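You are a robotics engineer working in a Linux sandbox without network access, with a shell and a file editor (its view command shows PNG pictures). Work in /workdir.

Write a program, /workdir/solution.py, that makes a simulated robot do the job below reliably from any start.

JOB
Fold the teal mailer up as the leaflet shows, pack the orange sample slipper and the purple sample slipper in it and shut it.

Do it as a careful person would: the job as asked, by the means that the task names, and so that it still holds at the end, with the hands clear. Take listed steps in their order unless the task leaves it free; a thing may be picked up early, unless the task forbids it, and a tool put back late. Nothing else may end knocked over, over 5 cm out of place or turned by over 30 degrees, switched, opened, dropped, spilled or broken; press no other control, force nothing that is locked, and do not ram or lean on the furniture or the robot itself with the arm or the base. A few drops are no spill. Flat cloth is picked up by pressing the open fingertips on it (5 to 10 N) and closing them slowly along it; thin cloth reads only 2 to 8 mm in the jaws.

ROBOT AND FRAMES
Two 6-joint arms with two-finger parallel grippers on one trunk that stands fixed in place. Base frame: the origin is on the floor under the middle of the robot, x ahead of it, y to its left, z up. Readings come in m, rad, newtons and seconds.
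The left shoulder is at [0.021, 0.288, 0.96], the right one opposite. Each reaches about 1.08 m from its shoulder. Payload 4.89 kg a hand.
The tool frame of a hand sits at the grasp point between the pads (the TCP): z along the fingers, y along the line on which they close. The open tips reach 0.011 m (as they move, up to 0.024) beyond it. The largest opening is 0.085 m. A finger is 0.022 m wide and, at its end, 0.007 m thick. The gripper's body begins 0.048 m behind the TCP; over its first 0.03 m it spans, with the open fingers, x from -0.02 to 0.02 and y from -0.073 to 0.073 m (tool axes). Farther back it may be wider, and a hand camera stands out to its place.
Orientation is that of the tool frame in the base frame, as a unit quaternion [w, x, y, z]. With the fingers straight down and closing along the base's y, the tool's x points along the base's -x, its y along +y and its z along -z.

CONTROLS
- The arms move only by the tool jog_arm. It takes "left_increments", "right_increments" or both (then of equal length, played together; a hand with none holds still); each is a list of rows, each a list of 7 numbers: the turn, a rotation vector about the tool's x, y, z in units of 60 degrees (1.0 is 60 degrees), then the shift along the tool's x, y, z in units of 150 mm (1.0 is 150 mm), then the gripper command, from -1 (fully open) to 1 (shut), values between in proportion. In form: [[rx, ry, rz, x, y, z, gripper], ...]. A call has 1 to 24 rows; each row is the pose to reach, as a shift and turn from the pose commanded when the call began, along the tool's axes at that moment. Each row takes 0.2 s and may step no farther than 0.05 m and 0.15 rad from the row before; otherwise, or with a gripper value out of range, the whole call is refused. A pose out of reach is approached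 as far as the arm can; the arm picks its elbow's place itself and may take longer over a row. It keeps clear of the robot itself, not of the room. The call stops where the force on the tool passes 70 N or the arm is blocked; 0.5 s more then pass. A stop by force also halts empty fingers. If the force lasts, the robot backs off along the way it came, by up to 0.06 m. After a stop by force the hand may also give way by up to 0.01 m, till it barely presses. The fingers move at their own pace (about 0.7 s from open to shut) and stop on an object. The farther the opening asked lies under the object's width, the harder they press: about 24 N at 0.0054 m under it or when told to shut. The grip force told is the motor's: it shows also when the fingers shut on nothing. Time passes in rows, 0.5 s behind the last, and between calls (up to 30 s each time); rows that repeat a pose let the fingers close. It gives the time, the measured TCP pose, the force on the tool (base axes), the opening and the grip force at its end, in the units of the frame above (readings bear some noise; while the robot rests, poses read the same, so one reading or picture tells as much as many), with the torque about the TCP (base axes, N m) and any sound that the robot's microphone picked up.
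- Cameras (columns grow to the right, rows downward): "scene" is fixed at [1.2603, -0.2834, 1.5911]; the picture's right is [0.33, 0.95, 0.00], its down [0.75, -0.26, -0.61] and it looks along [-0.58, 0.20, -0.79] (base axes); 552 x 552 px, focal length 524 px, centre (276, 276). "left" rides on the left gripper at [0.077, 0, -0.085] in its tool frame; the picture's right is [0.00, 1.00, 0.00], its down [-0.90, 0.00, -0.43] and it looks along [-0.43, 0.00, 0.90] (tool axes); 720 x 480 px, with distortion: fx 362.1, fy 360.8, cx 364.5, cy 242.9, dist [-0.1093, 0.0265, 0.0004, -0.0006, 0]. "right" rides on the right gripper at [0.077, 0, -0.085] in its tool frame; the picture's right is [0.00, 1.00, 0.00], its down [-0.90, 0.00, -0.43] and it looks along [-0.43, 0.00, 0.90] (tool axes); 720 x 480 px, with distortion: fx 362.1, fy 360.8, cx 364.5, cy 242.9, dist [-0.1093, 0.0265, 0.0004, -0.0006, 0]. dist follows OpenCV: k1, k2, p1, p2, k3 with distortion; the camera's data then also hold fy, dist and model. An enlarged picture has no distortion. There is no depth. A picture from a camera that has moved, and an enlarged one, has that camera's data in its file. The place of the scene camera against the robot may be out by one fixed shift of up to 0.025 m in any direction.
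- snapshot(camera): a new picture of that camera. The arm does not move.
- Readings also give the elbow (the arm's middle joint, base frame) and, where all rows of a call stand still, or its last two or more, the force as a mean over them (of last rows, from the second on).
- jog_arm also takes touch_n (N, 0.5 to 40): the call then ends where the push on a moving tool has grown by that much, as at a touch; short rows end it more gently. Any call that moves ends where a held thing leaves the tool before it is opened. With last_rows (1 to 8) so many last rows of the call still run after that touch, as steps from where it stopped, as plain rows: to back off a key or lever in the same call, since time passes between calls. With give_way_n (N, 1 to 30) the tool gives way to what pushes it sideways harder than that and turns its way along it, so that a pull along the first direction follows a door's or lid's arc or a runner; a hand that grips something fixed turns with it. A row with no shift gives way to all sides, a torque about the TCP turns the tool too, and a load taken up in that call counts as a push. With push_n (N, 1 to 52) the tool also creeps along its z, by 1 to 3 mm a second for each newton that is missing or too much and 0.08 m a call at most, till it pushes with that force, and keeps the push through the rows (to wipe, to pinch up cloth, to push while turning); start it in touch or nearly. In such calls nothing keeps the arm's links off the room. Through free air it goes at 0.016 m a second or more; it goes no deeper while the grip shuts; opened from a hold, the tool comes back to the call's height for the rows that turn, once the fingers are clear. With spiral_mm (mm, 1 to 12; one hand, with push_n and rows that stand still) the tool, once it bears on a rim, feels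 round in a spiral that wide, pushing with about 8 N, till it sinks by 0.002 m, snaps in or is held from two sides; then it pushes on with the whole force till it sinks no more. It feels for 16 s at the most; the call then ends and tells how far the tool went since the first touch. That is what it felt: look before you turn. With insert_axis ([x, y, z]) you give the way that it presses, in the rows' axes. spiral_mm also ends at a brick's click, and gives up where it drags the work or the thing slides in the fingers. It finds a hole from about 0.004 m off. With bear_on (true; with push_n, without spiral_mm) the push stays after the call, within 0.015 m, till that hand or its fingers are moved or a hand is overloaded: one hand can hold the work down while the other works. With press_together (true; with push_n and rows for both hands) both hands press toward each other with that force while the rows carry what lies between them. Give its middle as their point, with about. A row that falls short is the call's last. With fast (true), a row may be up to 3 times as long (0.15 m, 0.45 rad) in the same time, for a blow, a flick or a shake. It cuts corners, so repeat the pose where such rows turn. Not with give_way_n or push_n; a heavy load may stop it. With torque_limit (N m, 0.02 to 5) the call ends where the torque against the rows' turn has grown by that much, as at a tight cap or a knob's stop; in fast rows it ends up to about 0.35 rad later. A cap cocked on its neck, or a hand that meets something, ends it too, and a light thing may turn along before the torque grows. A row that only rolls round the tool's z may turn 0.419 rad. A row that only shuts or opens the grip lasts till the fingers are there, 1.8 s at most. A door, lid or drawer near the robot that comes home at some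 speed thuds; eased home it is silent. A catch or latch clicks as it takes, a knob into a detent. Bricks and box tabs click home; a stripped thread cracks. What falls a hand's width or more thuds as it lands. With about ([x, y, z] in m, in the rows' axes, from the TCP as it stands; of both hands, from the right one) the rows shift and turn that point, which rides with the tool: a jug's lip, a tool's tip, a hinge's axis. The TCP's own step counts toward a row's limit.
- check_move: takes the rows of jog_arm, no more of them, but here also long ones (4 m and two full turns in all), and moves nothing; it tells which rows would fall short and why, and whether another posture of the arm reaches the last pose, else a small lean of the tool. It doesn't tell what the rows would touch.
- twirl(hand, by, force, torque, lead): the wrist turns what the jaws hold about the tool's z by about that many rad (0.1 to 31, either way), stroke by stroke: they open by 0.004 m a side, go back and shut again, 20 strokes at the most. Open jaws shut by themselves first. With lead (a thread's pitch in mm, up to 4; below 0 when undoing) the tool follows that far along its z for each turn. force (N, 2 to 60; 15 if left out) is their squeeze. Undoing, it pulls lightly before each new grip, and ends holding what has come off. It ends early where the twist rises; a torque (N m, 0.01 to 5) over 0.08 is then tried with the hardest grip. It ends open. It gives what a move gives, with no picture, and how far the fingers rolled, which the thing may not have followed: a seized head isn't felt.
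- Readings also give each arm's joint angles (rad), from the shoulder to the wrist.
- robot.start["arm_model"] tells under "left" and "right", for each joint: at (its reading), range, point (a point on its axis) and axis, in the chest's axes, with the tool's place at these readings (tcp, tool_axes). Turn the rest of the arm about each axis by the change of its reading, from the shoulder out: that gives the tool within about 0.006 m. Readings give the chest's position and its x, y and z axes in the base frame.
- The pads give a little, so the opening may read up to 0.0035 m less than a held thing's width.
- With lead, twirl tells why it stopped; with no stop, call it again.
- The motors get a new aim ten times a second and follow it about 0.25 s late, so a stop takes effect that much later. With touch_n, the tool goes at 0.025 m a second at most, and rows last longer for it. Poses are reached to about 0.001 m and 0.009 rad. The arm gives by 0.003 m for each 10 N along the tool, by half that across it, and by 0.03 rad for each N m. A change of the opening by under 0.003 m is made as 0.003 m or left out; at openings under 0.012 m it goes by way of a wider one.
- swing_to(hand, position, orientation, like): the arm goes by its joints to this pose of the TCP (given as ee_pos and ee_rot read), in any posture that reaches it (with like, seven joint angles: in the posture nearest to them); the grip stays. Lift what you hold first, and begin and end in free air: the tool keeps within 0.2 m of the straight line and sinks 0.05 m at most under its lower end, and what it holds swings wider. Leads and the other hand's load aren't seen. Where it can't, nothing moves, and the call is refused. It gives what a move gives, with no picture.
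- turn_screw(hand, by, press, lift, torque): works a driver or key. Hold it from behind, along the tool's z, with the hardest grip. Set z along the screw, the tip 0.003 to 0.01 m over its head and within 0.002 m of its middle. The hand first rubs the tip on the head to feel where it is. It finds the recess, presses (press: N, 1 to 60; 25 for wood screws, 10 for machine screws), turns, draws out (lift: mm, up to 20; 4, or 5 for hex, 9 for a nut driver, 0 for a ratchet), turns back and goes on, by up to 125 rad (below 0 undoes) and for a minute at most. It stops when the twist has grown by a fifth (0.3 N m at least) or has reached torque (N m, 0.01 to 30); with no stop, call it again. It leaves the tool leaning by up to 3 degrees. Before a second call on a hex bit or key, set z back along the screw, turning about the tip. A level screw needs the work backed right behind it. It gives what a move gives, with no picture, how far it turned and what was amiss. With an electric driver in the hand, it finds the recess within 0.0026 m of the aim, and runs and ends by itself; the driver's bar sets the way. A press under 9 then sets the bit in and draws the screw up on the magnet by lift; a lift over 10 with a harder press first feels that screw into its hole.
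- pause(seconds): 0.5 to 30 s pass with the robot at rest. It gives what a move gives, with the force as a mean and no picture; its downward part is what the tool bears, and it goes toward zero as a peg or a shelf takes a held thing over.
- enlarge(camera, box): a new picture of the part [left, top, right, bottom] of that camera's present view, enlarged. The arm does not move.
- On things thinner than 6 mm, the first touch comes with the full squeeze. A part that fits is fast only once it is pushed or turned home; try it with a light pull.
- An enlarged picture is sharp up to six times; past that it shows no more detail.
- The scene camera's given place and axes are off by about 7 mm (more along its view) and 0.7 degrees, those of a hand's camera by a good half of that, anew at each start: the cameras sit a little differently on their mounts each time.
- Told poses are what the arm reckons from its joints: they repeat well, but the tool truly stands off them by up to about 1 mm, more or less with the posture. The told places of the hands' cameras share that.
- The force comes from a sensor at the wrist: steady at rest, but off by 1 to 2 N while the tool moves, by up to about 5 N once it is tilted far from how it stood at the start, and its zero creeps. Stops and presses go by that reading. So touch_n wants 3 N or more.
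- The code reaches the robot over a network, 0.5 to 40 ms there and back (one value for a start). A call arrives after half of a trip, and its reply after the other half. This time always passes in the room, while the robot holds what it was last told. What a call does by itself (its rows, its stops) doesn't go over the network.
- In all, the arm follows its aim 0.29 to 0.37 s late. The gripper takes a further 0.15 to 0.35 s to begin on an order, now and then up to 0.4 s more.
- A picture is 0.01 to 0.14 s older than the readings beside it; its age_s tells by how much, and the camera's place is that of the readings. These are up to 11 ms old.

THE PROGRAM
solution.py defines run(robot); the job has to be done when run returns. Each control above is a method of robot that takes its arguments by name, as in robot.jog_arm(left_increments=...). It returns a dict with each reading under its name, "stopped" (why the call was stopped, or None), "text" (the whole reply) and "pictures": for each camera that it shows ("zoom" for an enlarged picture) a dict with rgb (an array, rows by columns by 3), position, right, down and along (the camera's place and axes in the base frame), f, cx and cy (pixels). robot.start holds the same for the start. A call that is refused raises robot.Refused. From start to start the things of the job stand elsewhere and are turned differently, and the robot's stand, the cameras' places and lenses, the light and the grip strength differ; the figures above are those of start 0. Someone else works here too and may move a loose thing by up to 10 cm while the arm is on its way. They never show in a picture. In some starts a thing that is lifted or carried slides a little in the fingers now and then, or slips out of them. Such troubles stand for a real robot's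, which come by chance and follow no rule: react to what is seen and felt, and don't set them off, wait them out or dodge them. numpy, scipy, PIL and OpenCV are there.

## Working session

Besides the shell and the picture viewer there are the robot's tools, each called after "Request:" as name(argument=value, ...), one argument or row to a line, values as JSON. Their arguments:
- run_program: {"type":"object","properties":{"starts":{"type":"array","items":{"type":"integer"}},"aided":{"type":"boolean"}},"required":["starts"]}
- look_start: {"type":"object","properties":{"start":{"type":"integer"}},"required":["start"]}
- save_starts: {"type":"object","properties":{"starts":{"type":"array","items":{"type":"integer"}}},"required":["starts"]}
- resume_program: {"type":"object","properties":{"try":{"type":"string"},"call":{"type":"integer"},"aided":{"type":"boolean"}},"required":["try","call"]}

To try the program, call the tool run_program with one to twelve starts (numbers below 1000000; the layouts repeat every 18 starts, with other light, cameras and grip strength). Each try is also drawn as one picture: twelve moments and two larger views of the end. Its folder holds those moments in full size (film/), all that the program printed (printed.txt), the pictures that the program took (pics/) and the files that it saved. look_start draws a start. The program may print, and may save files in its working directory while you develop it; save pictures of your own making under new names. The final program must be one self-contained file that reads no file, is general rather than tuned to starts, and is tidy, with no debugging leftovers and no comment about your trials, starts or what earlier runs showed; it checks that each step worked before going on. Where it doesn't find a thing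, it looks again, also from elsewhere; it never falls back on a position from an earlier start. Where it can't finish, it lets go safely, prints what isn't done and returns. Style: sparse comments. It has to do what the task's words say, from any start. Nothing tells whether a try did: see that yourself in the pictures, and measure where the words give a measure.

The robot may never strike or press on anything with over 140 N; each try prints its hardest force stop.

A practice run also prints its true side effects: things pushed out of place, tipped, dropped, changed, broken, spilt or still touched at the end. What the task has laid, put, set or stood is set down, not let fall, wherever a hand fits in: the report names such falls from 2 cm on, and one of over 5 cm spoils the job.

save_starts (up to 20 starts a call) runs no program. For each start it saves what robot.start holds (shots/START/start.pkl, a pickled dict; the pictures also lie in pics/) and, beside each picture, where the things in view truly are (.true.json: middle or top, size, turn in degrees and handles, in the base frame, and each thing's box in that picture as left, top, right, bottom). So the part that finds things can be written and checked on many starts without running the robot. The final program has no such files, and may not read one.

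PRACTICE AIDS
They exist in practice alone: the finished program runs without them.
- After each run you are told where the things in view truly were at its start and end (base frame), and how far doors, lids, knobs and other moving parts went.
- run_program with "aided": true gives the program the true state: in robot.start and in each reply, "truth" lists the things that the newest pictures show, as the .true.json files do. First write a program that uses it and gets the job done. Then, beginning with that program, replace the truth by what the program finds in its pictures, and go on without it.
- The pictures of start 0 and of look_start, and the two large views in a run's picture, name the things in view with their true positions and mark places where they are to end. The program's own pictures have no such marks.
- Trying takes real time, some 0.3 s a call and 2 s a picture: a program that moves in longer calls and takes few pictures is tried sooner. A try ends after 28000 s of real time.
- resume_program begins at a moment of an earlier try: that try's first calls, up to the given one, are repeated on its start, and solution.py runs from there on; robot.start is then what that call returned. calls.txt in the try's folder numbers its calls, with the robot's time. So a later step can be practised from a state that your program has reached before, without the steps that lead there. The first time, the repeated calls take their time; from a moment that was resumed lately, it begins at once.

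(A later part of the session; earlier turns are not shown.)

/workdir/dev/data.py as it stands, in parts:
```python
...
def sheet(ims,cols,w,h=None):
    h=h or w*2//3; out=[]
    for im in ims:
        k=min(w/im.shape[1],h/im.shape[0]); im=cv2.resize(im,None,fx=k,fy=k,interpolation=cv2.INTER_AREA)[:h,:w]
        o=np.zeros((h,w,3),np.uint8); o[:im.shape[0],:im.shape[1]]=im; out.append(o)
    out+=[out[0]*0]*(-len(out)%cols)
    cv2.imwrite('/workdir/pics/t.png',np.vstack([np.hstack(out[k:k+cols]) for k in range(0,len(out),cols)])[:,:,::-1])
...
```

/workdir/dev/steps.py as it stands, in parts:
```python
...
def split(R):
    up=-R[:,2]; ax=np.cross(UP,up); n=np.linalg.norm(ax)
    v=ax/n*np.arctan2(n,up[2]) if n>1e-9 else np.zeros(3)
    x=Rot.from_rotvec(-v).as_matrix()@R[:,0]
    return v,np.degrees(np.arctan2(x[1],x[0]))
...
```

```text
truly, parts that move: teal mailer left lid wing turns from 90 (shut) to 0 (open) degrees: 0 at the start, 0 to 172 on the way, 91 at the end; teal mailer tuck flap turns from 90 (shut) to 0 (open) degrees: -0 at the start, -0 to 112.7 on the way, 88.6 at the end; teal mailer front wall turns from 90 (shut) to 0 (open) degrees: 0 at the start, 0 to 162.1 on the way, 89.3 at the end; teal mailer left back ear turns from 90 (shut) to 0 (open) degrees: 0 at the start, -72.8 to 166.8 on the way, 89.6 at the end; teal mailer lid turns from 90 (shut) to 0 (open) degrees: -0 at the start, -12 to 91 on the way, 91 at the end; teal mailer left front ear turns from 90 (shut) to 0 (open) degrees: -0 at the start, -78.9 to 169.2 on the way, 89.6 at the end; teal mailer right front ear turns from 90 (shut) to 0 (open) degrees: -0 at the start, -78.9 to 170.9 on the way, 89.6 at the end; teal mailer back wall turns from 90 (shut) to 0 (open) degrees: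 -0 at the start, -0 to 161.9 on the way, 91 at the end
folding the front wall: the slipper has been moved
The mailer is folded, packed and shut.

start 203: the program ran to its end; ended at 796 s after 455 calls; force stops 0; side effects: none; picture: runs/086_start203/film.png
truly, at the start (base frame, m): teal mailer middle [0.745, 0.02, 0.741], turned -24.0 degrees; orange sample slipper middle [0.413, 0.004, 0.761], turned -38.0 degrees; teal mailer inside top [0.747, 0.023, 0.743], turned -24.0 degrees; purple sample slipper middle [1.035, 0.071, 0.761], turned -174.0 degrees; mailer leaflet middle [0.748, 0.515, 0.873], turned 0.0 degrees; teal mailer left lid wing middle [0.721, 0.249, 0.741], turned to 0.0 degrees (shut 90.0, open 0.0); teal mailer left front ear middle [0.588, -0.02, 0.741], turned to -0.0 degrees (shut 90.0, open 0.0); teal mailer front wall middle [0.705, -0.072, 0.741], turned to 0.0 degrees (shut 90.0, open 0.0); teal mailer tuck flap middle [0.862, 0.289, 0.741], turned to -0.0 degrees (shut 90.0, open 0.0); teal mailer left back ear middle [0.667, 0.161, 0.741], turned to 0.0 degrees (shut 90.0, open 0.0); teal mailer lid middle [0.824, 0.202, 0.741], turned to -0.0 degrees (shut 90.0, open 0.0); teal mailer left outer wall middle [0.623, 0.073, 0.741], turned to 0.0 degrees (shut 90.0, open 0.0); teal mailer left wall top middle [0.59, 0.088, 0.741], turned to 0.0 degrees (shut 90.0, open 0.0); teal mailer left inner wall middle [0.557, 0.102, 0.741], turned to 0.0 degrees (shut 90.0, open 0.0); teal mailer right front ear middle [0.823, -0.122, 0.741], turned to -0.0 degrees (shut 90.0, open 0.0); teal mailer back wall middle [0.785, 0.112, 0.741], turned to -0.0 degrees (shut 90.0, open 0.0)
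truly, at the end (base frame, m): teal mailer middle [0.501, 0.001, 0.741], turned -89.0 degrees; teal mailer right wall top middle [0.502, -0.097, 0.806], turned to 91.1 degrees (shut 90.0, open 0.0); teal mailer left wall top middle [0.499, 0.099, 0.806], turned to 91.3 degrees (shut 90.0, open 0.0); teal mailer right lid wing middle [0.502, -0.088, 0.78], turned to 91.1 degrees (shut 90.0, open 0.0); teal mailer left lid wing middle [0.499, 0.09, 0.78], turned to 91.2 degrees (shut 90.0, open 0.0); teal mailer right outer wall middle [0.503, -0.1, 0.774], turned to 89.6 degrees (shut 90.0, open 0.0); teal mailer left outer wall middle [0.499, 0.102, 0.774], turned to 89.6 degrees (shut 90.0, open 0.0); teal mailer right inner wall middle [0.502, -0.093, 0.774], turned to 88.3 degrees (shut 90.0, open 0.0); teal mailer left inner wall middle [0.499, 0.095, 0.774], turned to 88.0 degrees (shut 90.0, open 0.0); teal mailer lid middle [0.501, 0.001, 0.804], turned to 91.1 degrees (shut 90.0, open 0.0); teal mailer right back ear middle [0.539, -0.096, 0.772], turned to 89.6 degrees (shut 90.0, open 0.0); teal mailer front wall middle [0.433, 0.0, 0.774], turned to 89.3 degrees (shut 90.0, open 0.0); teal mailer tuck flap middle [0.436, 0.0, 0.773], turned to 88.5 degrees (shut 90.0, open 0.0); teal mailer back wall middle [0.567, 0.002, 0.774], turned to 91.0 degrees (shut 90.0, open 0.0)
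truly, parts that move: teal mailer left lid wing turns from 90 (shut) to 0 (open) degrees: 0 at the start, 0 to 172 on the way, 91.2 at the end; teal mailer left front ear turns from 90 (shut) to 0 (open) degrees: -0 at the start, -78.9 to 169.2 on the way, 89.6 at the end; teal mailer front wall turns from 90 (shut) to 0 (open) degrees: 0 at the start, 0 to 162.2 on the way, 89.3 at the end; teal mailer tuck flap turns from 90 (shut) to 0 (open) degrees: -0 at the start, -0 to 113.1 on the way, 88.5 at the end; teal mailer left back ear turns from 90 (shut) to 0 (open) degrees: 0 at the start, -69.5 to 164.8 on the way, 89.6 at the end; teal mailer lid turns from 90 (shut) to 0 (open) degrees: -0 at the start, -10.6 to 91.1 on the way, 91.1 at the end; teal mailer left outer wall turns from 90 (shut) to 0 (open) degrees: 0 at the start, -0.1 to 90.4 on the way, 89.6 at the end; teal mailer left wall top turns from 90 (shut) to 0 (open) degrees: 0 at the start, 0 to 99.5 on the way, 91.3 at the end
The mailer is folded, packed and shut.

start 204: the program ran to its end; ended at 801 s after 482 calls; force stops 0; side effects: none; picture: runs/086_start204/film.png
truly, at the start (base frame, m): teal mailer middle [0.746, -0.161, 0.741], turned -43.0 degrees; orange sample slipper middle [0.459, 0.104, 0.761], turned -86.0 degrees; teal mailer inside top [0.749, -0.158, 0.743], turned -43.0 degrees; purple sample slipper middle [1.091, -0.156, 0.761], turned 99.0 degrees; teal mailer right front ear middle [0.774, -0.32, 0.741], turned to -0.0 degrees (shut 90.0, open 0.0); teal mailer front wall middle [0.679, -0.234, 0.741], turned to 0.0 degrees (shut 90.0, open 0.0); teal mailer left inner wall middle [0.596, -0.022, 0.741], turned to 0.0 degrees (shut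 90.0, open 0.0); teal mailer left wall top middle [0.622, -0.046, 0.741], turned to 0.0 degrees (shut 90.0, open 0.0); teal mailer left back ear middle [0.719, -0.001, 0.741], turned to 0.0 degrees (shut 90.0, open 0.0); teal mailer left outer wall middle [0.648, -0.07, 0.741], turned to 0.0 degrees (shut 90.0, open 0.0); teal mailer left front ear middle [0.585, -0.147, 0.741], turned to -0.0 degrees (shut 90.0, open 0.0); teal mailer right outer wall middle [0.845, -0.251, 0.741], turned to 0.0 degrees (shut 90.0, open 0.0); teal mailer left lid wing middle [0.798, 0.064, 0.741], turned to 0.0 degrees (shut 90.0, open 0.0); teal mailer right wall top middle [0.871, -0.275, 0.741], turned to 0.0 degrees (shut 90.0, open 0.0); teal mailer right inner wall middle [0.897, -0.299, 0.741], turned to 0.0 degrees (shut 90.0, open 0.0)
truly, at the end (base frame, m): teal mailer middle [0.482, 0.011, 0.741], turned -89.0 degrees; teal mailer left wall top middle [0.481, 0.109, 0.806], turned to 91.0 degrees (shut 90.0, open 0.0); teal mailer right wall top middle [0.483, -0.087, 0.806], turned to 91.5 degrees (shut 90.0, open 0.0); teal mailer left lid wing middle [0.481, 0.101, 0.78], turned to 89.6 degrees (shut 90.0, open 0.0); teal mailer right lid wing middle [0.483, -0.078, 0.78], turned to 90.8 degrees (shut 90.0, open 0.0); teal mailer left outer wall middle [0.481, 0.112, 0.774], turned to 89.6 degrees (shut 90.0, open 0.0); teal mailer right outer wall middle [0.483, -0.09, 0.774], turned to 89.6 degrees (shut 90.0, open 0.0); teal mailer left inner wall middle [0.481, 0.105, 0.774], turned to 88.3 degrees (shut 90.0, open 0.0); teal mailer right inner wall middle [0.483, -0.083, 0.774], turned to 87.9 degrees (shut 90.0, open 0.0); teal mailer lid middle [0.483,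 0.011, 0.804], turned to 91.0 degrees (shut 90.0, open 0.0); teal mailer front wall middle [0.414, 0.011, 0.774], turned to 89.3 degrees (shut 90.0, open 0.0); teal mailer tuck flap middle [0.417, 0.011, 0.773], turned to 88.6 degrees (shut 90.0, open 0.0); teal mailer back wall middle [0.549, 0.012, 0.774], turned to 91.0 degrees (shut 90.0, open 0.0)
truly, parts that move: teal mailer right front ear turns from 90 (shut) to 0 (open) degrees: -0 at the start, -78.9 to 168.8 on the way, 89.6 at the end; teal mailer front wall turns from 90 (shut) to 0 (open) degrees: 0 at the start, 0 to 162.1 on the way, 89.3 at the end; teal mailer left inner wall turns from 90 (shut) to 0 (open) degrees: 0 at the start, 0 to 107.9 on the way, 88.3 at the end; teal mailer left wall top turns from 90 (shut) to 0 (open) degrees: 0 at the start, 0 to 99.3 on the way, 91 at the end; teal mailer left back ear turns from 90 (shut) to 0 (open) degrees: 0 at the start, -64.3 to 167.3 on the way, 89.6 at the end; teal mailer left outer wall turns from 90 (shut) to 0 (open) degrees: 0 at the start, 0 to 90.4 on the way, 89.6 at the end; teal mailer left front ear turns from 90 (shut) to 0 (open) degrees: -0 at the start, -78.9 to 167.2 on the way, 89.6 at the end; teal mailer right outer wall turns from 90 (shut) to 0 (open) degrees: 0 at the start, 0 to 90.4 on the way, 89.6 at the end
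packing the slippers: the slipper has been moved
The mailer is folded, packed and shut.

start 205: the program ran to its end; ended at 875 s after 491 calls; force stops 0; side effects: none; picture: runs/086_start205/film.png
truly, at the start (base frame, m): teal mailer middle [0.805, 0.007, 0.741], turned 46.0 degrees; orange sample slipper middle [0.405, 0.052, 0.761], turned -176.0 degrees; teal mailer inside top [0.802, 0.01, 0.743], turned 46.0 degrees; purple sample slipper middle [1.013, -0.065, 0.761], turned -48.0 degrees; mailer leaflet middle [0.68, 0.409, 0.873], turned -8.0 degrees; teal mailer tuck flap middle [0.593, 0.21, 0.741], turned to -0.0 degrees (shut 90.0, open 0.0); teal mailer right lid wing middle [0.739, 0.228, 0.741], turned to 0.0 degrees (shut 90.0, open 0.0); teal mailer lid middle [0.662, 0.144, 0.741], turned to 0.0 degrees (shut 90.0, open 0.0); teal mailer right back ear middle [0.822, 0.168, 0.741], turned to 0.0 degrees (shut 90.0, open 0.0); teal mailer left lid wing middle [0.582, 0.063, 0.741], turned to 0.0 degrees (shut 90.0, open 0.0); teal mailer back wall middle [0.733, 0.076, 0.741], turned to -0.0 degrees (shut 90.0, open 0.0); teal mailer left front ear middle [0.788, -0.153, 0.741], turned to -0.0 degrees (shut 90.0, open 0.0); teal mailer left inner wall middle [0.664, -0.141, 0.741], turned to 0.0 degrees (shut 90.0, open 0.0); teal mailer left wall top middle [0.688, -0.115, 0.741], turned to 0.0 degrees (shut 90.0, open 0.0); teal mailer left outer wall middle [0.713, -0.089, 0.741], turned to 0.0 degrees (shut 90.0, open 0.0); teal mailer left back ear middle [0.646, -0.017, 0.741], turned to 0.0 degrees (shut 90.0, open 0.0)
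truly, at the end (base frame, m): teal mailer middle [0.503, -0.063, 0.741], turned -99.0 degrees; teal mailer right wall top middle [0.487, -0.159, 0.806], turned to 94.2 degrees (shut 90.0, open 0.0); teal mailer left wall top middle [0.519, 0.034, 0.806], turned to 91.8 degrees (shut 90.0, open 0.0); teal mailer right lid wing middle [0.488, -0.15, 0.78], turned to 91.2 degrees (shut 90.0, open 0.0); teal mailer right outer wall middle [0.486, -0.162, 0.774], turned to 89.6 degrees (shut 90.0, open 0.0); teal mailer right inner wall middle [0.487, -0.155, 0.774], turned to 85.1 degrees (shut 90.0, open 0.0); teal mailer left lid wing middle [0.517, 0.025, 0.78], turned to 90.7 degrees (shut 90.0, open 0.0); teal mailer lid middle [0.503, -0.063, 0.804], turned to 91.2 degrees (shut 90.0, open 0.0); teal mailer left outer wall middle [0.519, 0.037, 0.774], turned to 89.6 degrees (shut 90.0, open 0.0); teal mailer left inner wall middle [0.518, 0.03, 0.774], turned to 87.6 degrees (shut 90.0, open 0.0); teal mailer front wall middle [0.436, -0.051, 0.774], turned to 89.3 degrees (shut 90.0, open 0.0); teal mailer tuck flap middle [0.439, -0.052, 0.773], turned to 88.4 degrees (shut 90.0, open 0.0); teal mailer back wall middle [0.569, -0.074, 0.774], turned to 90.8 degrees (shut 90.0, open 0.0)
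truly, parts that move: teal mailer tuck flap turns from 90 (shut) to 0 (open) degrees: -0 at the start, -0 to 114.8 on the way, 88.4 at the end; teal mailer right lid wing turns from 90 (shut) to 0 (open) degrees: 0 at the start, 0 to 172 on the way, 91.2 at the end; teal mailer lid turns from 90 (shut) to 0 (open) degrees: 0 at the start, -12.5 to 91.2 on the way, 91.2 at the end; teal mailer right back ear turns from 90 (shut) to 0 (open) degrees: 0 at the start, -74 to 166 on the way, 89.6 at the end; teal mailer left lid wing turns from 90 (shut) to 0 (open) degrees: 0 at the start, 0 to 172 on the way, 90.7 at the end; teal mailer back wall turns from 90 (shut) to 0 (open) degrees: -0 at the start, -0 to 162.2 on the way, 90.8 at the end; teal mailer left front ear turns from 90 (shut) to 0 (open) degrees: -0 at the start, -78.9 to 168.3 on the way, 89.6 at the end; teal mailer left inner wall turns from 90 (shut) to 0 (open) degrees: 0 at the start, 0 to 109.1 on the way, 87.6 at the end
The mailer is folded, packed and shut.

start 206: the program ran to its end; ended at 876 s after 475 calls; force stops 0; side effects: none; picture: runs/086_start206/film.png
truly, at the start (base frame, m): teal mailer middle [0.709, -0.325, 0.741], turned -44.0 degrees; orange sample slipper middle [0.427, -0.06, 0.761], turned 153.0 degrees; teal mailer inside top [0.711, -0.322, 0.743], turned -44.0 degrees; purple sample slipper middle [0.908, -0.557, 0.761], turned -43.0 degrees; teal mailer left lid wing middle [0.764, -0.102, 0.741], turned to 0.0 degrees (shut 90.0, open 0.0); teal mailer left back ear middle [0.684, -0.165, 0.741], turned to 0.0 degrees (shut 90.0, open 0.0); teal mailer front wall middle [0.64, -0.397, 0.741], turned to 0.0 degrees (shut 90.0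, open 0.0); teal mailer left inner wall middle [0.561, -0.184, 0.741], turned to 0.0 degrees (shut 90.0, open 0.0); teal mailer right front ear middle [0.733, -0.485, 0.741], turned to -0.0 degrees (shut 90.0, open 0.0); teal mailer left wall top middle [0.586, -0.208, 0.741], turned to 0.0 degrees (shut 90.0, open 0.0); teal mailer left outer wall middle [0.612, -0.233, 0.741], turned to 0.0 degrees (shut 90.0, open 0.0); mailer leaflet middle [0.959, 0.076, 0.873], turned -47.0 degrees; teal mailer left front ear middle [0.548, -0.308, 0.741], turned to -0.0 degrees (shut 90.0, open 0.0); teal mailer lid middle [0.846, -0.181, 0.741], turned to 0.0 degrees (shut 90.0, open 0.0); teal mailer tuck flap middle [0.911, -0.113, 0.741], turned to -0.0 degrees (shut 90.0, open 0.0); teal mailer back wall middle [0.778, -0.252, 0.741], turned to -0.0 degrees (shut 90.0, open 0.0)
truly, at the end (base frame, m): teal mailer middle [0.488, -0.028, 0.741], turned -89.0 degrees; teal mailer left wall top middle [0.486, 0.069, 0.806], turned to 90.4 degrees (shut 90.0, open 0.0); teal mailer right wall top middle [0.491, -0.126, 0.806], turned to 91.6 degrees (shut 90.0, open 0.0); teal mailer right lid wing middle [0.49, -0.117, 0.78], turned to 90.8 degrees (shut 90.0, open 0.0); teal mailer left lid wing middle [0.486, 0.061, 0.78], turned to 90.9 degrees (shut 90.0, open 0.0); teal mailer left outer wall middle [0.486, 0.073, 0.774], turned to 89.6 degrees (shut 90.0, open 0.0); teal mailer right outer wall middle [0.491, -0.129, 0.774], turned to 89.6 degrees (shut 90.0, open 0.0); teal mailer left inner wall middle [0.486, 0.066, 0.774], turned to 88.9 degrees (shut 90.0, open 0.0); teal mailer right inner wall middle [0.491, -0.122, 0.774], turned to 87.7 degrees (shut 90.0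, open 0.0); teal mailer lid middle [0.489, -0.028, 0.804], turned to 91.0 degrees (shut 90.0, open 0.0); teal mailer front wall middle [0.42, -0.03, 0.774], turned to 89.3 degrees (shut 90.0, open 0.0); teal mailer tuck flap middle [0.424, -0.03, 0.773], turned to 88.6 degrees (shut 90.0, open 0.0); teal mailer back wall middle [0.555, -0.027, 0.774], turned to 91.0 degrees (shut 90.0, open 0.0)
truly, parts that move: teal mailer left lid wing turns from 90 (shut) to 0 (open) degrees: 0 at the start, 0 to 172 on the way, 90.9 at the end; teal mailer left back ear turns from 90 (shut) to 0 (open) degrees: 0 at the start, -67.7 to 165.7 on the way, 89.6 at the end; teal mailer front wall turns from 90 (shut) to 0 (open) degrees: 0 at the start, 0 to 162.2 on the way, 89.3 at the end; teal mailer left inner wall turns from 90 (shut) to 0 (open) degrees: 0 at the start, 0 to 111 on the way, 88.9 at the end; teal mailer right front ear turns from 90 (shut) to 0 (open) degrees: -0 at the start, -78.9 to 169.3 on the way, 89.6 at the end; teal mailer left wall top turns from 90 (shut) to 0 (open) degrees: 0 at the start, 0 to 98.8 on the way, 90.4 at the end; teal mailer left outer wall turns from 90 (shut) to 0 (open) degrees: 0 at the start, 0 to 90.4 on the way, 89.6 at the end; teal mailer left front ear turns from 90 (shut) to 0 (open) degrees: -0 at the start, -78.9 to 168.7 on the way, 89.6 at the end
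The mailer is folded, packed and shut.

start 207: the program ran to its end; ended at 818 s after 483 calls; force stops 0; side effects: none; picture: runs/086_start207/film.png
truly, at the start (base frame, m): teal mailer middle [0.831, 0.201, 0.741], turned 61.0 degrees; orange sample slipper middle [0.461, 0.15, 0.761], turned -39.0 degrees; teal mailer inside top [0.828, 0.203, 0.743], turned 61.0 degrees; purple sample slipper middle [1.103, 0.227, 0.761], turned -4.0 degrees; teal mailer right lid wing middle [0.713, 0.399, 0.741], turned to 0.0 degrees (shut 90.0, open 0.0); teal mailer tuck flap middle [0.576, 0.345, 0.741], turned to -0.0 degrees (shut 90.0, open 0.0); teal mailer lid middle [0.658, 0.299, 0.741], turned to 0.0 degrees (shut 90.0, open 0.0); teal mailer right back ear middle [0.808, 0.361, 0.741], turned to 0.0 degrees (shut 90.0, open 0.0); teal mailer back wall middle [0.744, 0.251, 0.741], turned to -0.0 degrees (shut 90.0, open 0.0); mailer leaflet middle [0.779, 0.593, 0.873], turned 0.0 degrees; teal mailer left lid wing middle [0.601, 0.2, 0.741], turned to 0.0 degrees (shut 90.0, open 0.0); teal mailer left back ear middle [0.682, 0.138, 0.741], turned to 0.0 degrees (shut 90.0, open 0.0); teal mailer left inner wall middle [0.731, 0.023, 0.741], turned to 0.0 degrees (shut 90.0, open 0.0); teal mailer right outer wall middle [0.897, 0.318, 0.741], turned to 0.0 degrees (shut 90.0, open 0.0); teal mailer right wall top middle [0.914, 0.349, 0.741], turned to 0.0 degrees (shut 90.0, open 0.0); teal mailer left wall top middle [0.748, 0.054, 0.741], turned to 0.0 degrees (shut 90.0, open 0.0)
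truly, at the end (base frame, m): teal mailer middle [0.5, 0.066, 0.741], turned -91.0 degrees; teal mailer right wall top middle [0.498, -0.032, 0.806], turned to 93.0 degrees (shut 90.0, open 0.0); teal mailer left wall top middle [0.501, 0.164, 0.806], turned to 91.0 degrees (shut 90.0, open 0.0); teal mailer right lid wing middle [0.498, -0.023, 0.78], turned to 90.6 degrees (shut 90.0, open 0.0); teal mailer right outer wall middle [0.498, -0.035, 0.774], turned to 89.6 degrees (shut 90.0, open 0.0); teal mailer right inner wall middle [0.498, -0.028, 0.774], turned to 86.4 degrees (shut 90.0, open 0.0); teal mailer left lid wing middle [0.501, 0.155, 0.78], turned to 90.9 degrees (shut 90.0, open 0.0); teal mailer left outer wall middle [0.502, 0.167, 0.774], turned to 89.6 degrees (shut 90.0, open 0.0); teal mailer lid middle [0.5, 0.066, 0.804], turned to 91.1 degrees (shut 90.0, open 0.0); teal mailer left inner wall middle [0.501, 0.16, 0.774], turned to 88.4 degrees (shut 90.0, open 0.0); teal mailer right back ear middle [0.534, -0.032, 0.772], turned to 89.6 degrees (shut 90.0, open 0.0); teal mailer front wall middle [0.432, 0.067, 0.774], turned to 89.3 degrees (shut 90.0, open 0.0); teal mailer tuck flap middle [0.435, 0.067, 0.773], turned to 88.5 degrees (shut 90.0, open 0.0); teal mailer back wall middle [0.567, 0.065, 0.774], turned to 90.9 degrees (shut 90.0, open 0.0)
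truly, parts that move: teal mailer right lid wing turns from 90 (shut) to 0 (open) degrees: 0 at the start, 0 to 171.7 on the way, 90.6 at the end; teal mailer tuck flap turns from 90 (shut) to 0 (open) degrees: -0 at the start, -0 to 114.8 on the way, 88.5 at the end; teal mailer lid turns from 90 (shut) to 0 (open) degrees: 0 at the start, -10.6 to 91.1 on the way, 91.1 at the end; teal mailer right back ear turns from 90 (shut) to 0 (open) degrees: 0 at the start, -69.5 to 164.5 on the way, 89.6 at the end; teal mailer back wall turns from 90 (shut) to 0 (open) degrees: -0 at the start, -0 to 161.1 on the way, 90.9 at the end; teal mailer left lid wing turns from 90 (shut) to 0 (open) degrees: 0 at the start, 0 to 172 on the way, 90.9 at the end; teal mailer left back ear turns from 90 (shut) to 0 (open) degrees: 0 at the start, -69.5 to 165.4 on the way, 89.6 at the end; teal mailer left inner wall turns from 90 (shut) to 0 (open) degrees: 0 at the start, 0 to 111.4 on the way, 88.4 at the end
packing the slippers: a move was stopped (stopped in row 23 (left hand): the held thing left the tool; the commanded pose is now the measured one)
The mailer is folded, packed and shut.

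start 208: the program ran to its end; ended at 883 s after 475 calls; force stops 0; side effects: none; picture: runs/086_start208/film.png
truly, at the start (base frame, m): teal mailer middle [0.674, -0.112, 0.741], turned -89.0 degrees; orange sample slipper middle [0.34, 0.062, 0.761], turned 6.0 degrees; teal mailer inside top [0.678, -0.112, 0.743], turned -89.0 degrees; purple sample slipper middle [0.9, -0.351, 0.761], turned -177.0 degrees; teal mailer left inner wall middle [0.67, 0.093, 0.741], turned to 0.0 degrees (shut 90.0, open 0.0); teal mailer left wall top middle [0.671, 0.058, 0.741], turned to 0.0 degrees (shut 90.0, open 0.0); teal mailer left front ear middle [0.573, 0.014, 0.741], turned to -0.0 degrees (shut 90.0, open 0.0); teal mailer left outer wall middle [0.672, 0.022, 0.741], turned to 0.0 degrees (shut 90.0, open 0.0); teal mailer left back ear middle [0.77, 0.018, 0.741], turned to 0.0 degrees (shut 90.0, open 0.0); mailer leaflet middle [0.949, 0.211, 0.873], turned -33.0 degrees; teal mailer front wall middle [0.575, -0.114, 0.741], turned to 0.0 degrees (shut 90.0, open 0.0)
truly, at the end (base frame, m): teal mailer middle [0.499, 0.017, 0.741], turned -89.0 degrees; teal mailer right wall top middle [0.501, -0.08, 0.806], turned to 91.2 degrees (shut 90.0, open 0.0); teal mailer left wall top middle [0.497, 0.115, 0.806], turned to 90.5 degrees (shut 90.0, open 0.0); teal mailer right lid wing middle [0.501, -0.072, 0.78], turned to 90.3 degrees (shut 90.0, open 0.0); teal mailer left lid wing middle [0.497, 0.107, 0.78], turned to 90.0 degrees (shut 90.0, open 0.0); teal mailer right outer wall middle [0.501, -0.084, 0.774], turned to 89.6 degrees (shut 90.0, open 0.0); teal mailer left outer wall middle [0.497, 0.118, 0.774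], turned to 89.6 degrees (shut 90.0, open 0.0); teal mailer right inner wall middle [0.501, -0.077, 0.774], turned to 88.2 degrees (shut 90.0, open 0.0); teal mailer left inner wall middle [0.497, 0.111, 0.774], turned to 88.9 degrees (shut 90.0, open 0.0); teal mailer lid middle [0.5, 0.017, 0.804], turned to 91.0 degrees (shut 90.0, open 0.0); teal mailer front wall middle [0.431, 0.016, 0.774], turned to 89.3 degrees (shut 90.0, open 0.0); teal mailer tuck flap middle [0.434, 0.016, 0.773], turned to 88.6 degrees (shut 90.0, open 0.0); teal mailer back wall middle [0.566, 0.018, 0.774], turned to 91.0 degrees (shut 90.0, open 0.0)
truly, parts that move: teal mailer left inner wall turns from 90 (shut) to 0 (open) degrees: 0 at the start, 0 to 112.1 on the way, 88.9 at the end; teal mailer left wall top turns from 90 (shut) to 0 (open) degrees: 0 at the start, 0 to 98.4 on the way, 90.5 at the end; teal mailer left front ear turns from 90 (shut) to 0 (open) degrees: -0 at the start, -78.9 to 167.3 on the way, 89.6 at the end; teal mailer left outer wall turns from 90 (shut) to 0 (open) degrees: 0 at the start, -0.1 to 90.4 on the way, 89.6 at the end; teal mailer left back ear turns from 90 (shut) to 0 (open) degrees: 0 at the start, -70.4 to 167.2 on the way, 89.6 at the end; teal mailer front wall turns from 90 (shut) to 0 (open) degrees: 0 at the start, 0 to 162.1 on the way, 89.3 at the end; teal mailer back wall turns from 90 (shut) to 0 (open) degrees: -0 at the start, -0 to 161.4 on the way, 91 at the end; teal mailer left lid wing turns from 90 (shut) to 0 (open) degrees: 0 at the start, 0 to 171.5 on the way, 90 at the end
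packing the slippers: the slipper has been moved
The mailer is folded, packed and shut.

start 209: the program ran to its end; ended at 767 s after 439 calls; force stops 0; side effects: none; picture: runs/086_start209/film.png
truly, at the start (base frame, m): teal mailer middle [0.716, -0.053, 0.741], turned 5.0 degrees; orange sample slipper middle [0.396, 0.114, 0.761], turned -58.0 degrees; teal mailer inside top [0.716, -0.05, 0.743], turned 5.0 degrees; purple sample slipper middle [0.952, 0.162, 0.761], turned -20.0 degrees; mailer leaflet middle [0.709, 0.435, 0.873], turned 4.0 degrees; teal mailer front wall middle [0.725, -0.153, 0.741], turned to 0.0 degrees (shut 90.0, open 0.0); teal mailer left front ear middle [0.598, -0.163, 0.741], turned to -0.0 degrees (shut 90.0, open 0.0); teal mailer left outer wall middle [0.583, -0.065, 0.741], turned to 0.0 degrees (shut 90.0, open 0.0); teal mailer right front ear middle [0.852, -0.141, 0.741], turned to -0.0 degrees (shut 90.0, open 0.0); teal mailer tuck flap middle [0.691, 0.239, 0.741], turned to -0.0 degrees (shut 90.0, open 0.0); teal mailer left wall top middle [0.548, -0.068, 0.741], turned to 0.0 degrees (shut 90.0, open 0.0); teal mailer left inner wall middle [0.513, -0.071, 0.741], turned to 0.0 degrees (shut 90.0, open 0.0); teal mailer right outer wall middle [0.849, -0.042, 0.741], turned to 0.0 degrees (shut 90.0, open 0.0); teal mailer lid middle [0.699, 0.144, 0.741], turned to -0.0 degrees (shut 90.0, open 0.0); teal mailer back wall middle [0.708, 0.046, 0.741], turned to -0.0 degrees (shut 90.0, open 0.0); teal mailer left back ear middle [0.58, 0.034, 0.741], turned to 0.0 degrees (shut 90.0, open 0.0)
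truly, at the end (base frame, m): teal mailer middle [0.487, -0.039, 0.741], turned -99.0 degrees; teal mailer right wall top middle [0.473, -0.135, 0.806], turned to 91.6 degrees (shut 90.0, open 0.0); teal mailer left wall top middle [0.502, 0.058, 0.806], turned to 92.8 degrees (shut 90.0, open 0.0); teal mailer right lid wing middle [0.474, -0.127, 0.78], turned to 91.0 degrees (shut 90.0, open 0.0); teal mailer left lid wing middle [0.5, 0.049, 0.78], turned to 90.9 degrees (shut 90.0, open 0.0); teal mailer right outer wall middle [0.472, -0.139, 0.774], turned to 89.6 degrees (shut 90.0, open 0.0); teal mailer right inner wall middle [0.473, -0.132, 0.774], turned to 87.8 degrees (shut 90.0, open 0.0); teal mailer left outer wall middle [0.502, 0.061, 0.774], turned to 89.6 degrees (shut 90.0, open 0.0); teal mailer left inner wall middle [0.501, 0.054, 0.774], turned to 86.6 degrees (shut 90.0, open 0.0); teal mailer lid middle [0.488, -0.039, 0.804], turned to 90.9 degrees (shut 90.0, open 0.0); teal mailer front wall middle [0.42, -0.029, 0.774], turned to 89.3 degrees (shut 90.0, open 0.0); teal mailer tuck flap middle [0.423, -0.029, 0.773], turned to 88.7 degrees (shut 90.0, open 0.0); teal mailer back wall middle [0.554, -0.049, 0.774], turned to 91.1 degrees (shut 90.0, open 0.0)
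truly, parts that move: teal mailer front wall turns from 90 (shut) to 0 (open) degrees: 0 at the start, 0 to 162 on the way, 89.3 at the end; teal mailer left front ear turns from 90 (shut) to 0 (open) degrees: -0 at the start, -78.9 to 168.2 on the way, 89.6 at the end; teal mailer left outer wall turns from 90 (shut) to 0 (open) degrees: 0 at the start, -0.1 to 90.4 on the way, 89.6 at the end; teal mailer right front ear turns from 90 (shut) to 0 (open) degrees: -0 at the start, -78.9 to 170 on the way, 89.6 at the end; teal mailer tuck flap turns from 90 (shut) to 0 (open) degrees: -0 at the start, -0 to 114.8 on the way, 88.7 at the end; teal mailer left wall top turns from 90 (shut) to 0 (open) degrees: 0 at the start, 0 to 99.5 on the way, 92.8 at the end; teal mailer left inner wall turns from 90 (shut) to 0 (open) degrees: 0 at the start, 0 to 109.7 on the way, 86.6 at the end; teal mailer right outer wall turns from 90 (shut) to 0 (open) degrees: 0 at the start, 0 to 90.4 on the way, 89.6 at the end
The mailer is folded, packed and shut.

start 210: the program ran to its end; ended at 814 s after 465 calls; force stops 0; side effects: none; picture: runs/086_start210/film.png
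truly, at the start (base frame, m): teal mailer middle [0.749, 0.092, 0.741], turned 41.0 degrees; orange sample slipper middle [0.415, -0.026, 0.761], turned 172.0 degrees; teal mailer inside top [0.747, 0.096, 0.743], turned 41.0 degrees; purple sample slipper middle [0.982, 0.007, 0.761], turned 149.0 degrees; mailer leaflet middle [0.707, 0.479, 0.873], turned -6.0 degrees; teal mailer left inner wall middle [0.594, -0.041, 0.741], turned to 0.0 degrees (shut 90.0, open 0.0); teal mailer left wall top middle [0.621, -0.018, 0.741], turned to 0.0 degrees (shut 90.0, open 0.0); teal mailer left front ear middle [0.717, -0.066, 0.741], turned to -0.0 degrees (shut 90.0, open 0.0); teal mailer left outer wall middle [0.648, 0.006, 0.741], turned to 0.0 degrees (shut 90.0, open 0.0); teal mailer right lid wing middle [0.705, 0.318, 0.741], turned to 0.0 degrees (shut 90.0, open 0.0); teal mailer tuck flap middle [0.558, 0.315, 0.741], turned to -0.0 degrees (shut 90.0, open 0.0); teal mailer lid middle [0.62, 0.243, 0.741], turned to 0.0 degrees (shut 90.0, open 0.0); teal mailer left back ear middle [0.588, 0.084, 0.741], turned to 0.0 degrees (shut 90.0, open 0.0); teal mailer right back ear middle [0.782, 0.251, 0.741], turned to 0.0 degrees (shut 90.0, open 0.0); teal mailer back wall middle [0.684, 0.168, 0.741], turned to -0.0 degrees (shut 90.0, open 0.0); teal mailer front wall middle [0.814, 0.017, 0.741], turned to 0.0 degrees (shut 90.0, open 0.0)
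truly, at the end (base frame, m): teal mailer middle [0.5, 0.007, 0.741], turned -89.0 degrees; teal mailer left wall top middle [0.499, 0.105, 0.806], turned to 92.9 degrees (shut 90.0, open 0.0); teal mailer right wall top middle [0.501, -0.091, 0.807], turned to 90.0 degrees (shut 90.0, open 0.0); teal mailer left lid wing middle [0.499, 0.096, 0.78], turned to 90.4 degrees (shut 90.0, open 0.0); teal mailer right lid wing middle [0.501, -0.082, 0.78], turned to 90.8 degrees (shut 90.0, open 0.0); teal mailer left outer wall middle [0.499, 0.108, 0.774], turned to 89.6 degrees (shut 90.0, open 0.0); teal mailer right outer wall middle [0.501, -0.094, 0.774], turned to 89.6 degrees (shut 90.0, open 0.0); teal mailer left inner wall middle [0.499, 0.101, 0.774], turned to 86.5 degrees (shut 90.0, open 0.0); teal mailer right inner wall middle [0.501, -0.087, 0.774], turned to 89.4 degrees (shut 90.0, open 0.0); teal mailer lid middle [0.5, 0.007, 0.804], turned to 91.0 degrees (shut 90.0, open 0.0); teal mailer front wall middle [0.432, 0.006, 0.774], turned to 89.3 degrees (shut 90.0, open 0.0); teal mailer tuck flap middle [0.435, 0.006, 0.773], turned to 88.6 degrees (shut 90.0, open 0.0); teal mailer back wall middle [0.567, 0.007, 0.774], turned to 91.0 degrees (shut 90.0, open 0.0)
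truly, parts that move: teal mailer left inner wall turns from 90 (shut) to 0 (open) degrees: 0 at the start, 0 to 109.8 on the way, 86.5 at the end; teal mailer left wall top turns from 90 (shut) to 0 (open) degrees: 0 at the start, 0 to 98.9 on the way, 92.9 at the end; teal mailer left front ear turns from 90 (shut) to 0 (open) degrees: -0 at the start, -78.9 to 169.7 on the way, 89.6 at the end; teal mailer left outer wall turns from 90 (shut) to 0 (open) degrees: 0 at the start, -0.1 to 90.4 on the way, 89.6 at the end; teal mailer right lid wing turns from 90 (shut) to 0 (open) degrees: 0 at the start, 0 to 172 on the way, 90.8 at the end; teal mailer tuck flap turns from 90 (shut) to 0 (open) degrees: -0 at the start, -0 to 114.8 on the way, 88.6 at the end; teal mailer lid turns from 90 (shut) to 0 (open) degrees: 0 at the start, -9.6 to 91 on the way, 91 at the end; teal mailer left back ear turns from 90 (shut) to 0 (open) degrees: 0 at the start, -66.1 to 166.5 on the way, 89.6 at the end
The mailer is folded, packed and shut.

start 211: the program ran to its end; ended at 807 s after 462 calls; force stops 0; side effects: none; picture: runs/086_start211/film.png
truly, at the start (base frame, m): teal mailer middle [0.779, 0.025, 0.741], turned 13.0 degrees; orange sample slipper middle [0.4, -0.007, 0.761], turned -103.0 degrees; teal mailer inside top [0.778, 0.029, 0.743], turned 13.0 degrees; purple sample slipper middle [1.065, 0.185, 0.761], turned 26.0 degrees; mailer leaflet middle [0.713, 0.483, 0.873], turned -1.0 degrees; teal mailer tuck flap middle [0.715, 0.311, 0.741], turned to -0.0 degrees (shut 90.0, open 0.0); teal mailer lid middle [0.736, 0.219, 0.741], turned to -0.0 degrees (shut 90.0, open 0.0); teal mailer left lid wing middle [0.624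, 0.195, 0.741], turned to 0.0 degrees (shut 90.0, open 0.0); teal mailer right lid wing middle [0.847, 0.245, 0.741], turned to 0.0 degrees (shut 90.0, open 0.0); teal mailer left inner wall middle [0.58, -0.02, 0.741], turned to 0.0 degrees (shut 90.0, open 0.0); teal mailer left front ear middle [0.676, -0.099, 0.741], turned to -0.0 degrees (shut 90.0, open 0.0); teal mailer left wall top middle [0.614, -0.012, 0.741], turned to 0.0 degrees (shut 90.0, open 0.0); teal mailer left outer wall middle [0.649, -0.004, 0.741], turned to 0.0 degrees (shut 90.0, open 0.0); teal mailer back wall middle [0.757, 0.123, 0.741], turned to -0.0 degrees (shut 90.0, open 0.0); teal mailer left back ear middle [0.633, 0.093, 0.741], turned to 0.0 degrees (shut 90.0, open 0.0); teal mailer right back ear middle [0.882, 0.15, 0.741], turned to 0.0 degrees (shut 90.0, open 0.0)
truly, at the end (base frame, m): teal mailer middle [0.509, 0.0, 0.741], turned -90.0 degrees; teal mailer right wall top middle [0.51, -0.098, 0.806], turned to 91.1 degrees (shut 90.0, open 0.0); teal mailer left wall top middle [0.509, 0.098, 0.806], turned to 90.6 degrees (shut 90.0, open 0.0); teal mailer right front ear middle [0.473, -0.098, 0.773], turned to 89.6 degrees (shut 90.0, open 0.0); teal mailer right lid wing middle [0.51, -0.089, 0.78], turned to 91.1 degrees (shut 90.0, open 0.0); teal mailer left lid wing middle [0.509, 0.09, 0.78], turned to 89.3 degrees (shut 90.0, open 0.0); teal mailer right outer wall middle [0.51, -0.101, 0.774], turned to 89.6 degrees (shut 90.0, open 0.0); teal mailer left outer wall middle [0.509, 0.101, 0.774], turned to 89.6 degrees (shut 90.0, open 0.0); teal mailer right inner wall middle [0.51, -0.094, 0.774], turned to 88.3 degrees (shut 90.0, open 0.0); teal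 mailer left inner wall middle [0.509, 0.094, 0.774], turned to 88.8 degrees (shut 90.0, open 0.0); teal mailer lid middle [0.51, 0.0, 0.804], turned to 91.1 degrees (shut 90.0, open 0.0); teal mailer front wall middle [0.442, -0.001, 0.774], turned to 89.3 degrees (shut 90.0, open 0.0); teal mailer tuck flap middle [0.445, -0.001, 0.773], turned to 88.5 degrees (shut 90.0, open 0.0); teal mailer back wall middle [0.576, 0.0, 0.774], turned to 90.9 degrees (shut 90.0, open 0.0)
truly, parts that move: teal mailer tuck flap turns from 90 (shut) to 0 (open) degrees: -0 at the start, -0 to 114.2 on the way, 88.5 at the end; teal mailer lid turns from 90 (shut) to 0 (open) degrees: -0 at the start, -10.5 to 91.1 on the way, 91.1 at the end; teal mailer left lid wing turns from 90 (shut) to 0 (open) degrees: 0 at the start, 0 to 169.6 on the way, 89.3 at the end; teal mailer right lid wing turns from 90 (shut) to 0 (open) degrees: 0 at the start, 0 to 172 on the way, 91.1 at the end; teal mailer left inner wall turns from 90 (shut) to 0 (open) degrees: 0 at the start, 0 to 111.5 on the way, 88.8 at the end; teal mailer left front ear turns from 90 (shut) to 0 (open) degrees: -0 at the start, -78.9 to 168.9 on the way, 89.6 at the end; teal mailer left wall top turns from 90 (shut) to 0 (open) degrees: 0 at the start, 0 to 99.5 on the way, 90.6 at the end; teal mailer left outer wall turns from 90 (shut) to 0 (open) degrees: 0 at the start, 0 to 90.4 on the way, 89.6 at the end
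The mailer is folded, packed and shut.
```

```bash
cd /workdir
cd dev; cat ends.py; python3 ends.py 086
```

```text
# ends.py RUN: for each start of an unaided run, the open box before shutting and the shut box
from data import *
ims=[]
def crop(f,label):
    im=cv2.imread(f)[:,:,::-1]; l=np.log(im.astype(np.float32)+8); m=((l[...,1]-l[...,0])>0.45).astype(np.uint8)
    n,lab,st,c=cv2.connectedComponentsWithStats(cv2.dilate(m,np.ones((5,5)))); k=1+np.argmax(st[1:,4]/(1+(length(c[1:]-[360,200])/150)**2)); x,y,w,h=st[k,:4]
    o=np.ascontiguousarray(im[max(y-12,0):y+h+12,max(x-12,0):x+w+12]); cv2.putText(o,label,(2,16),0,0.6,(255,255,0),2); return o
for d in sorted(glob.glob(f'/workdir/runs/{int(sys.argv[1]):03d}_*')):
    P=sorted(glob.glob(d+'/pics/*_right.png'),key=lambda f:int(f.split('/')[-1].split('_')[0]))
    ims+=[crop(P[-3],d.split('start')[-1]),crop(P[-1],'')]
sheet(ims,6,240,230)
```

View /workdir/pics/t.png

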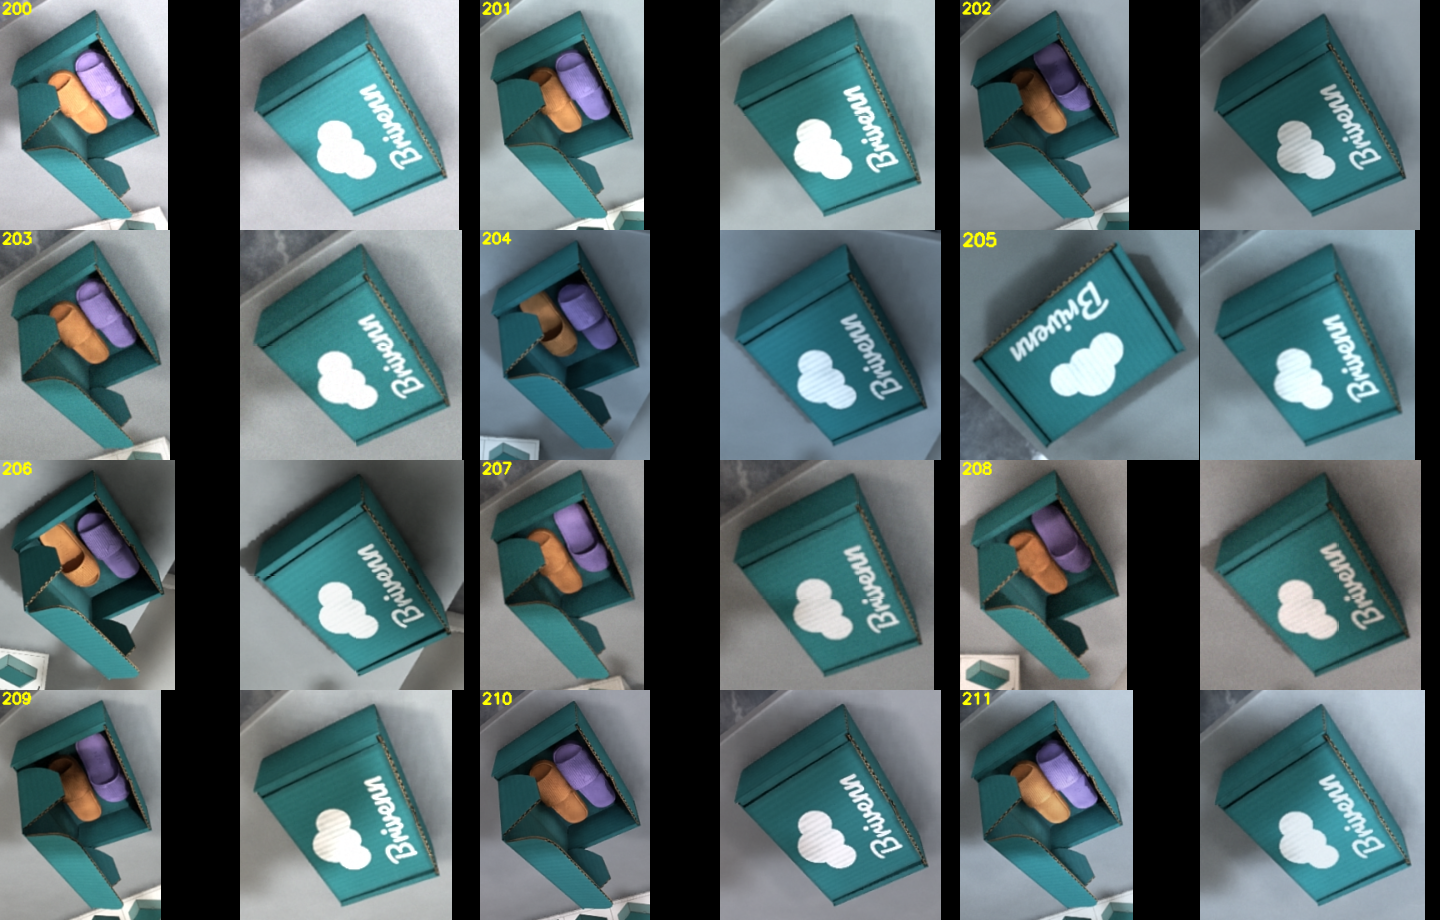

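```bash
cd /workdir/dev; cat > t30.py <<'EOF'
from data import *
P=lambda s,c:sorted(glob.glob(f'/workdir/runs/086_start{s}/pics/*_{c}.png'),key=lambda f:int(f.split('/')[-1].split('_')[0]))
sheet([cv2.imread(f)[:,:,::-1].copy() for f in (P(205,'right')[-6],P(205,'right')[-4],P(205,'left')[-4],P(205,'zoom')[-2],P(206,'right')[-1],P(206,'left')[-1])],3,480)
EOF
python3 t30.py
```

```text
(no output)
```

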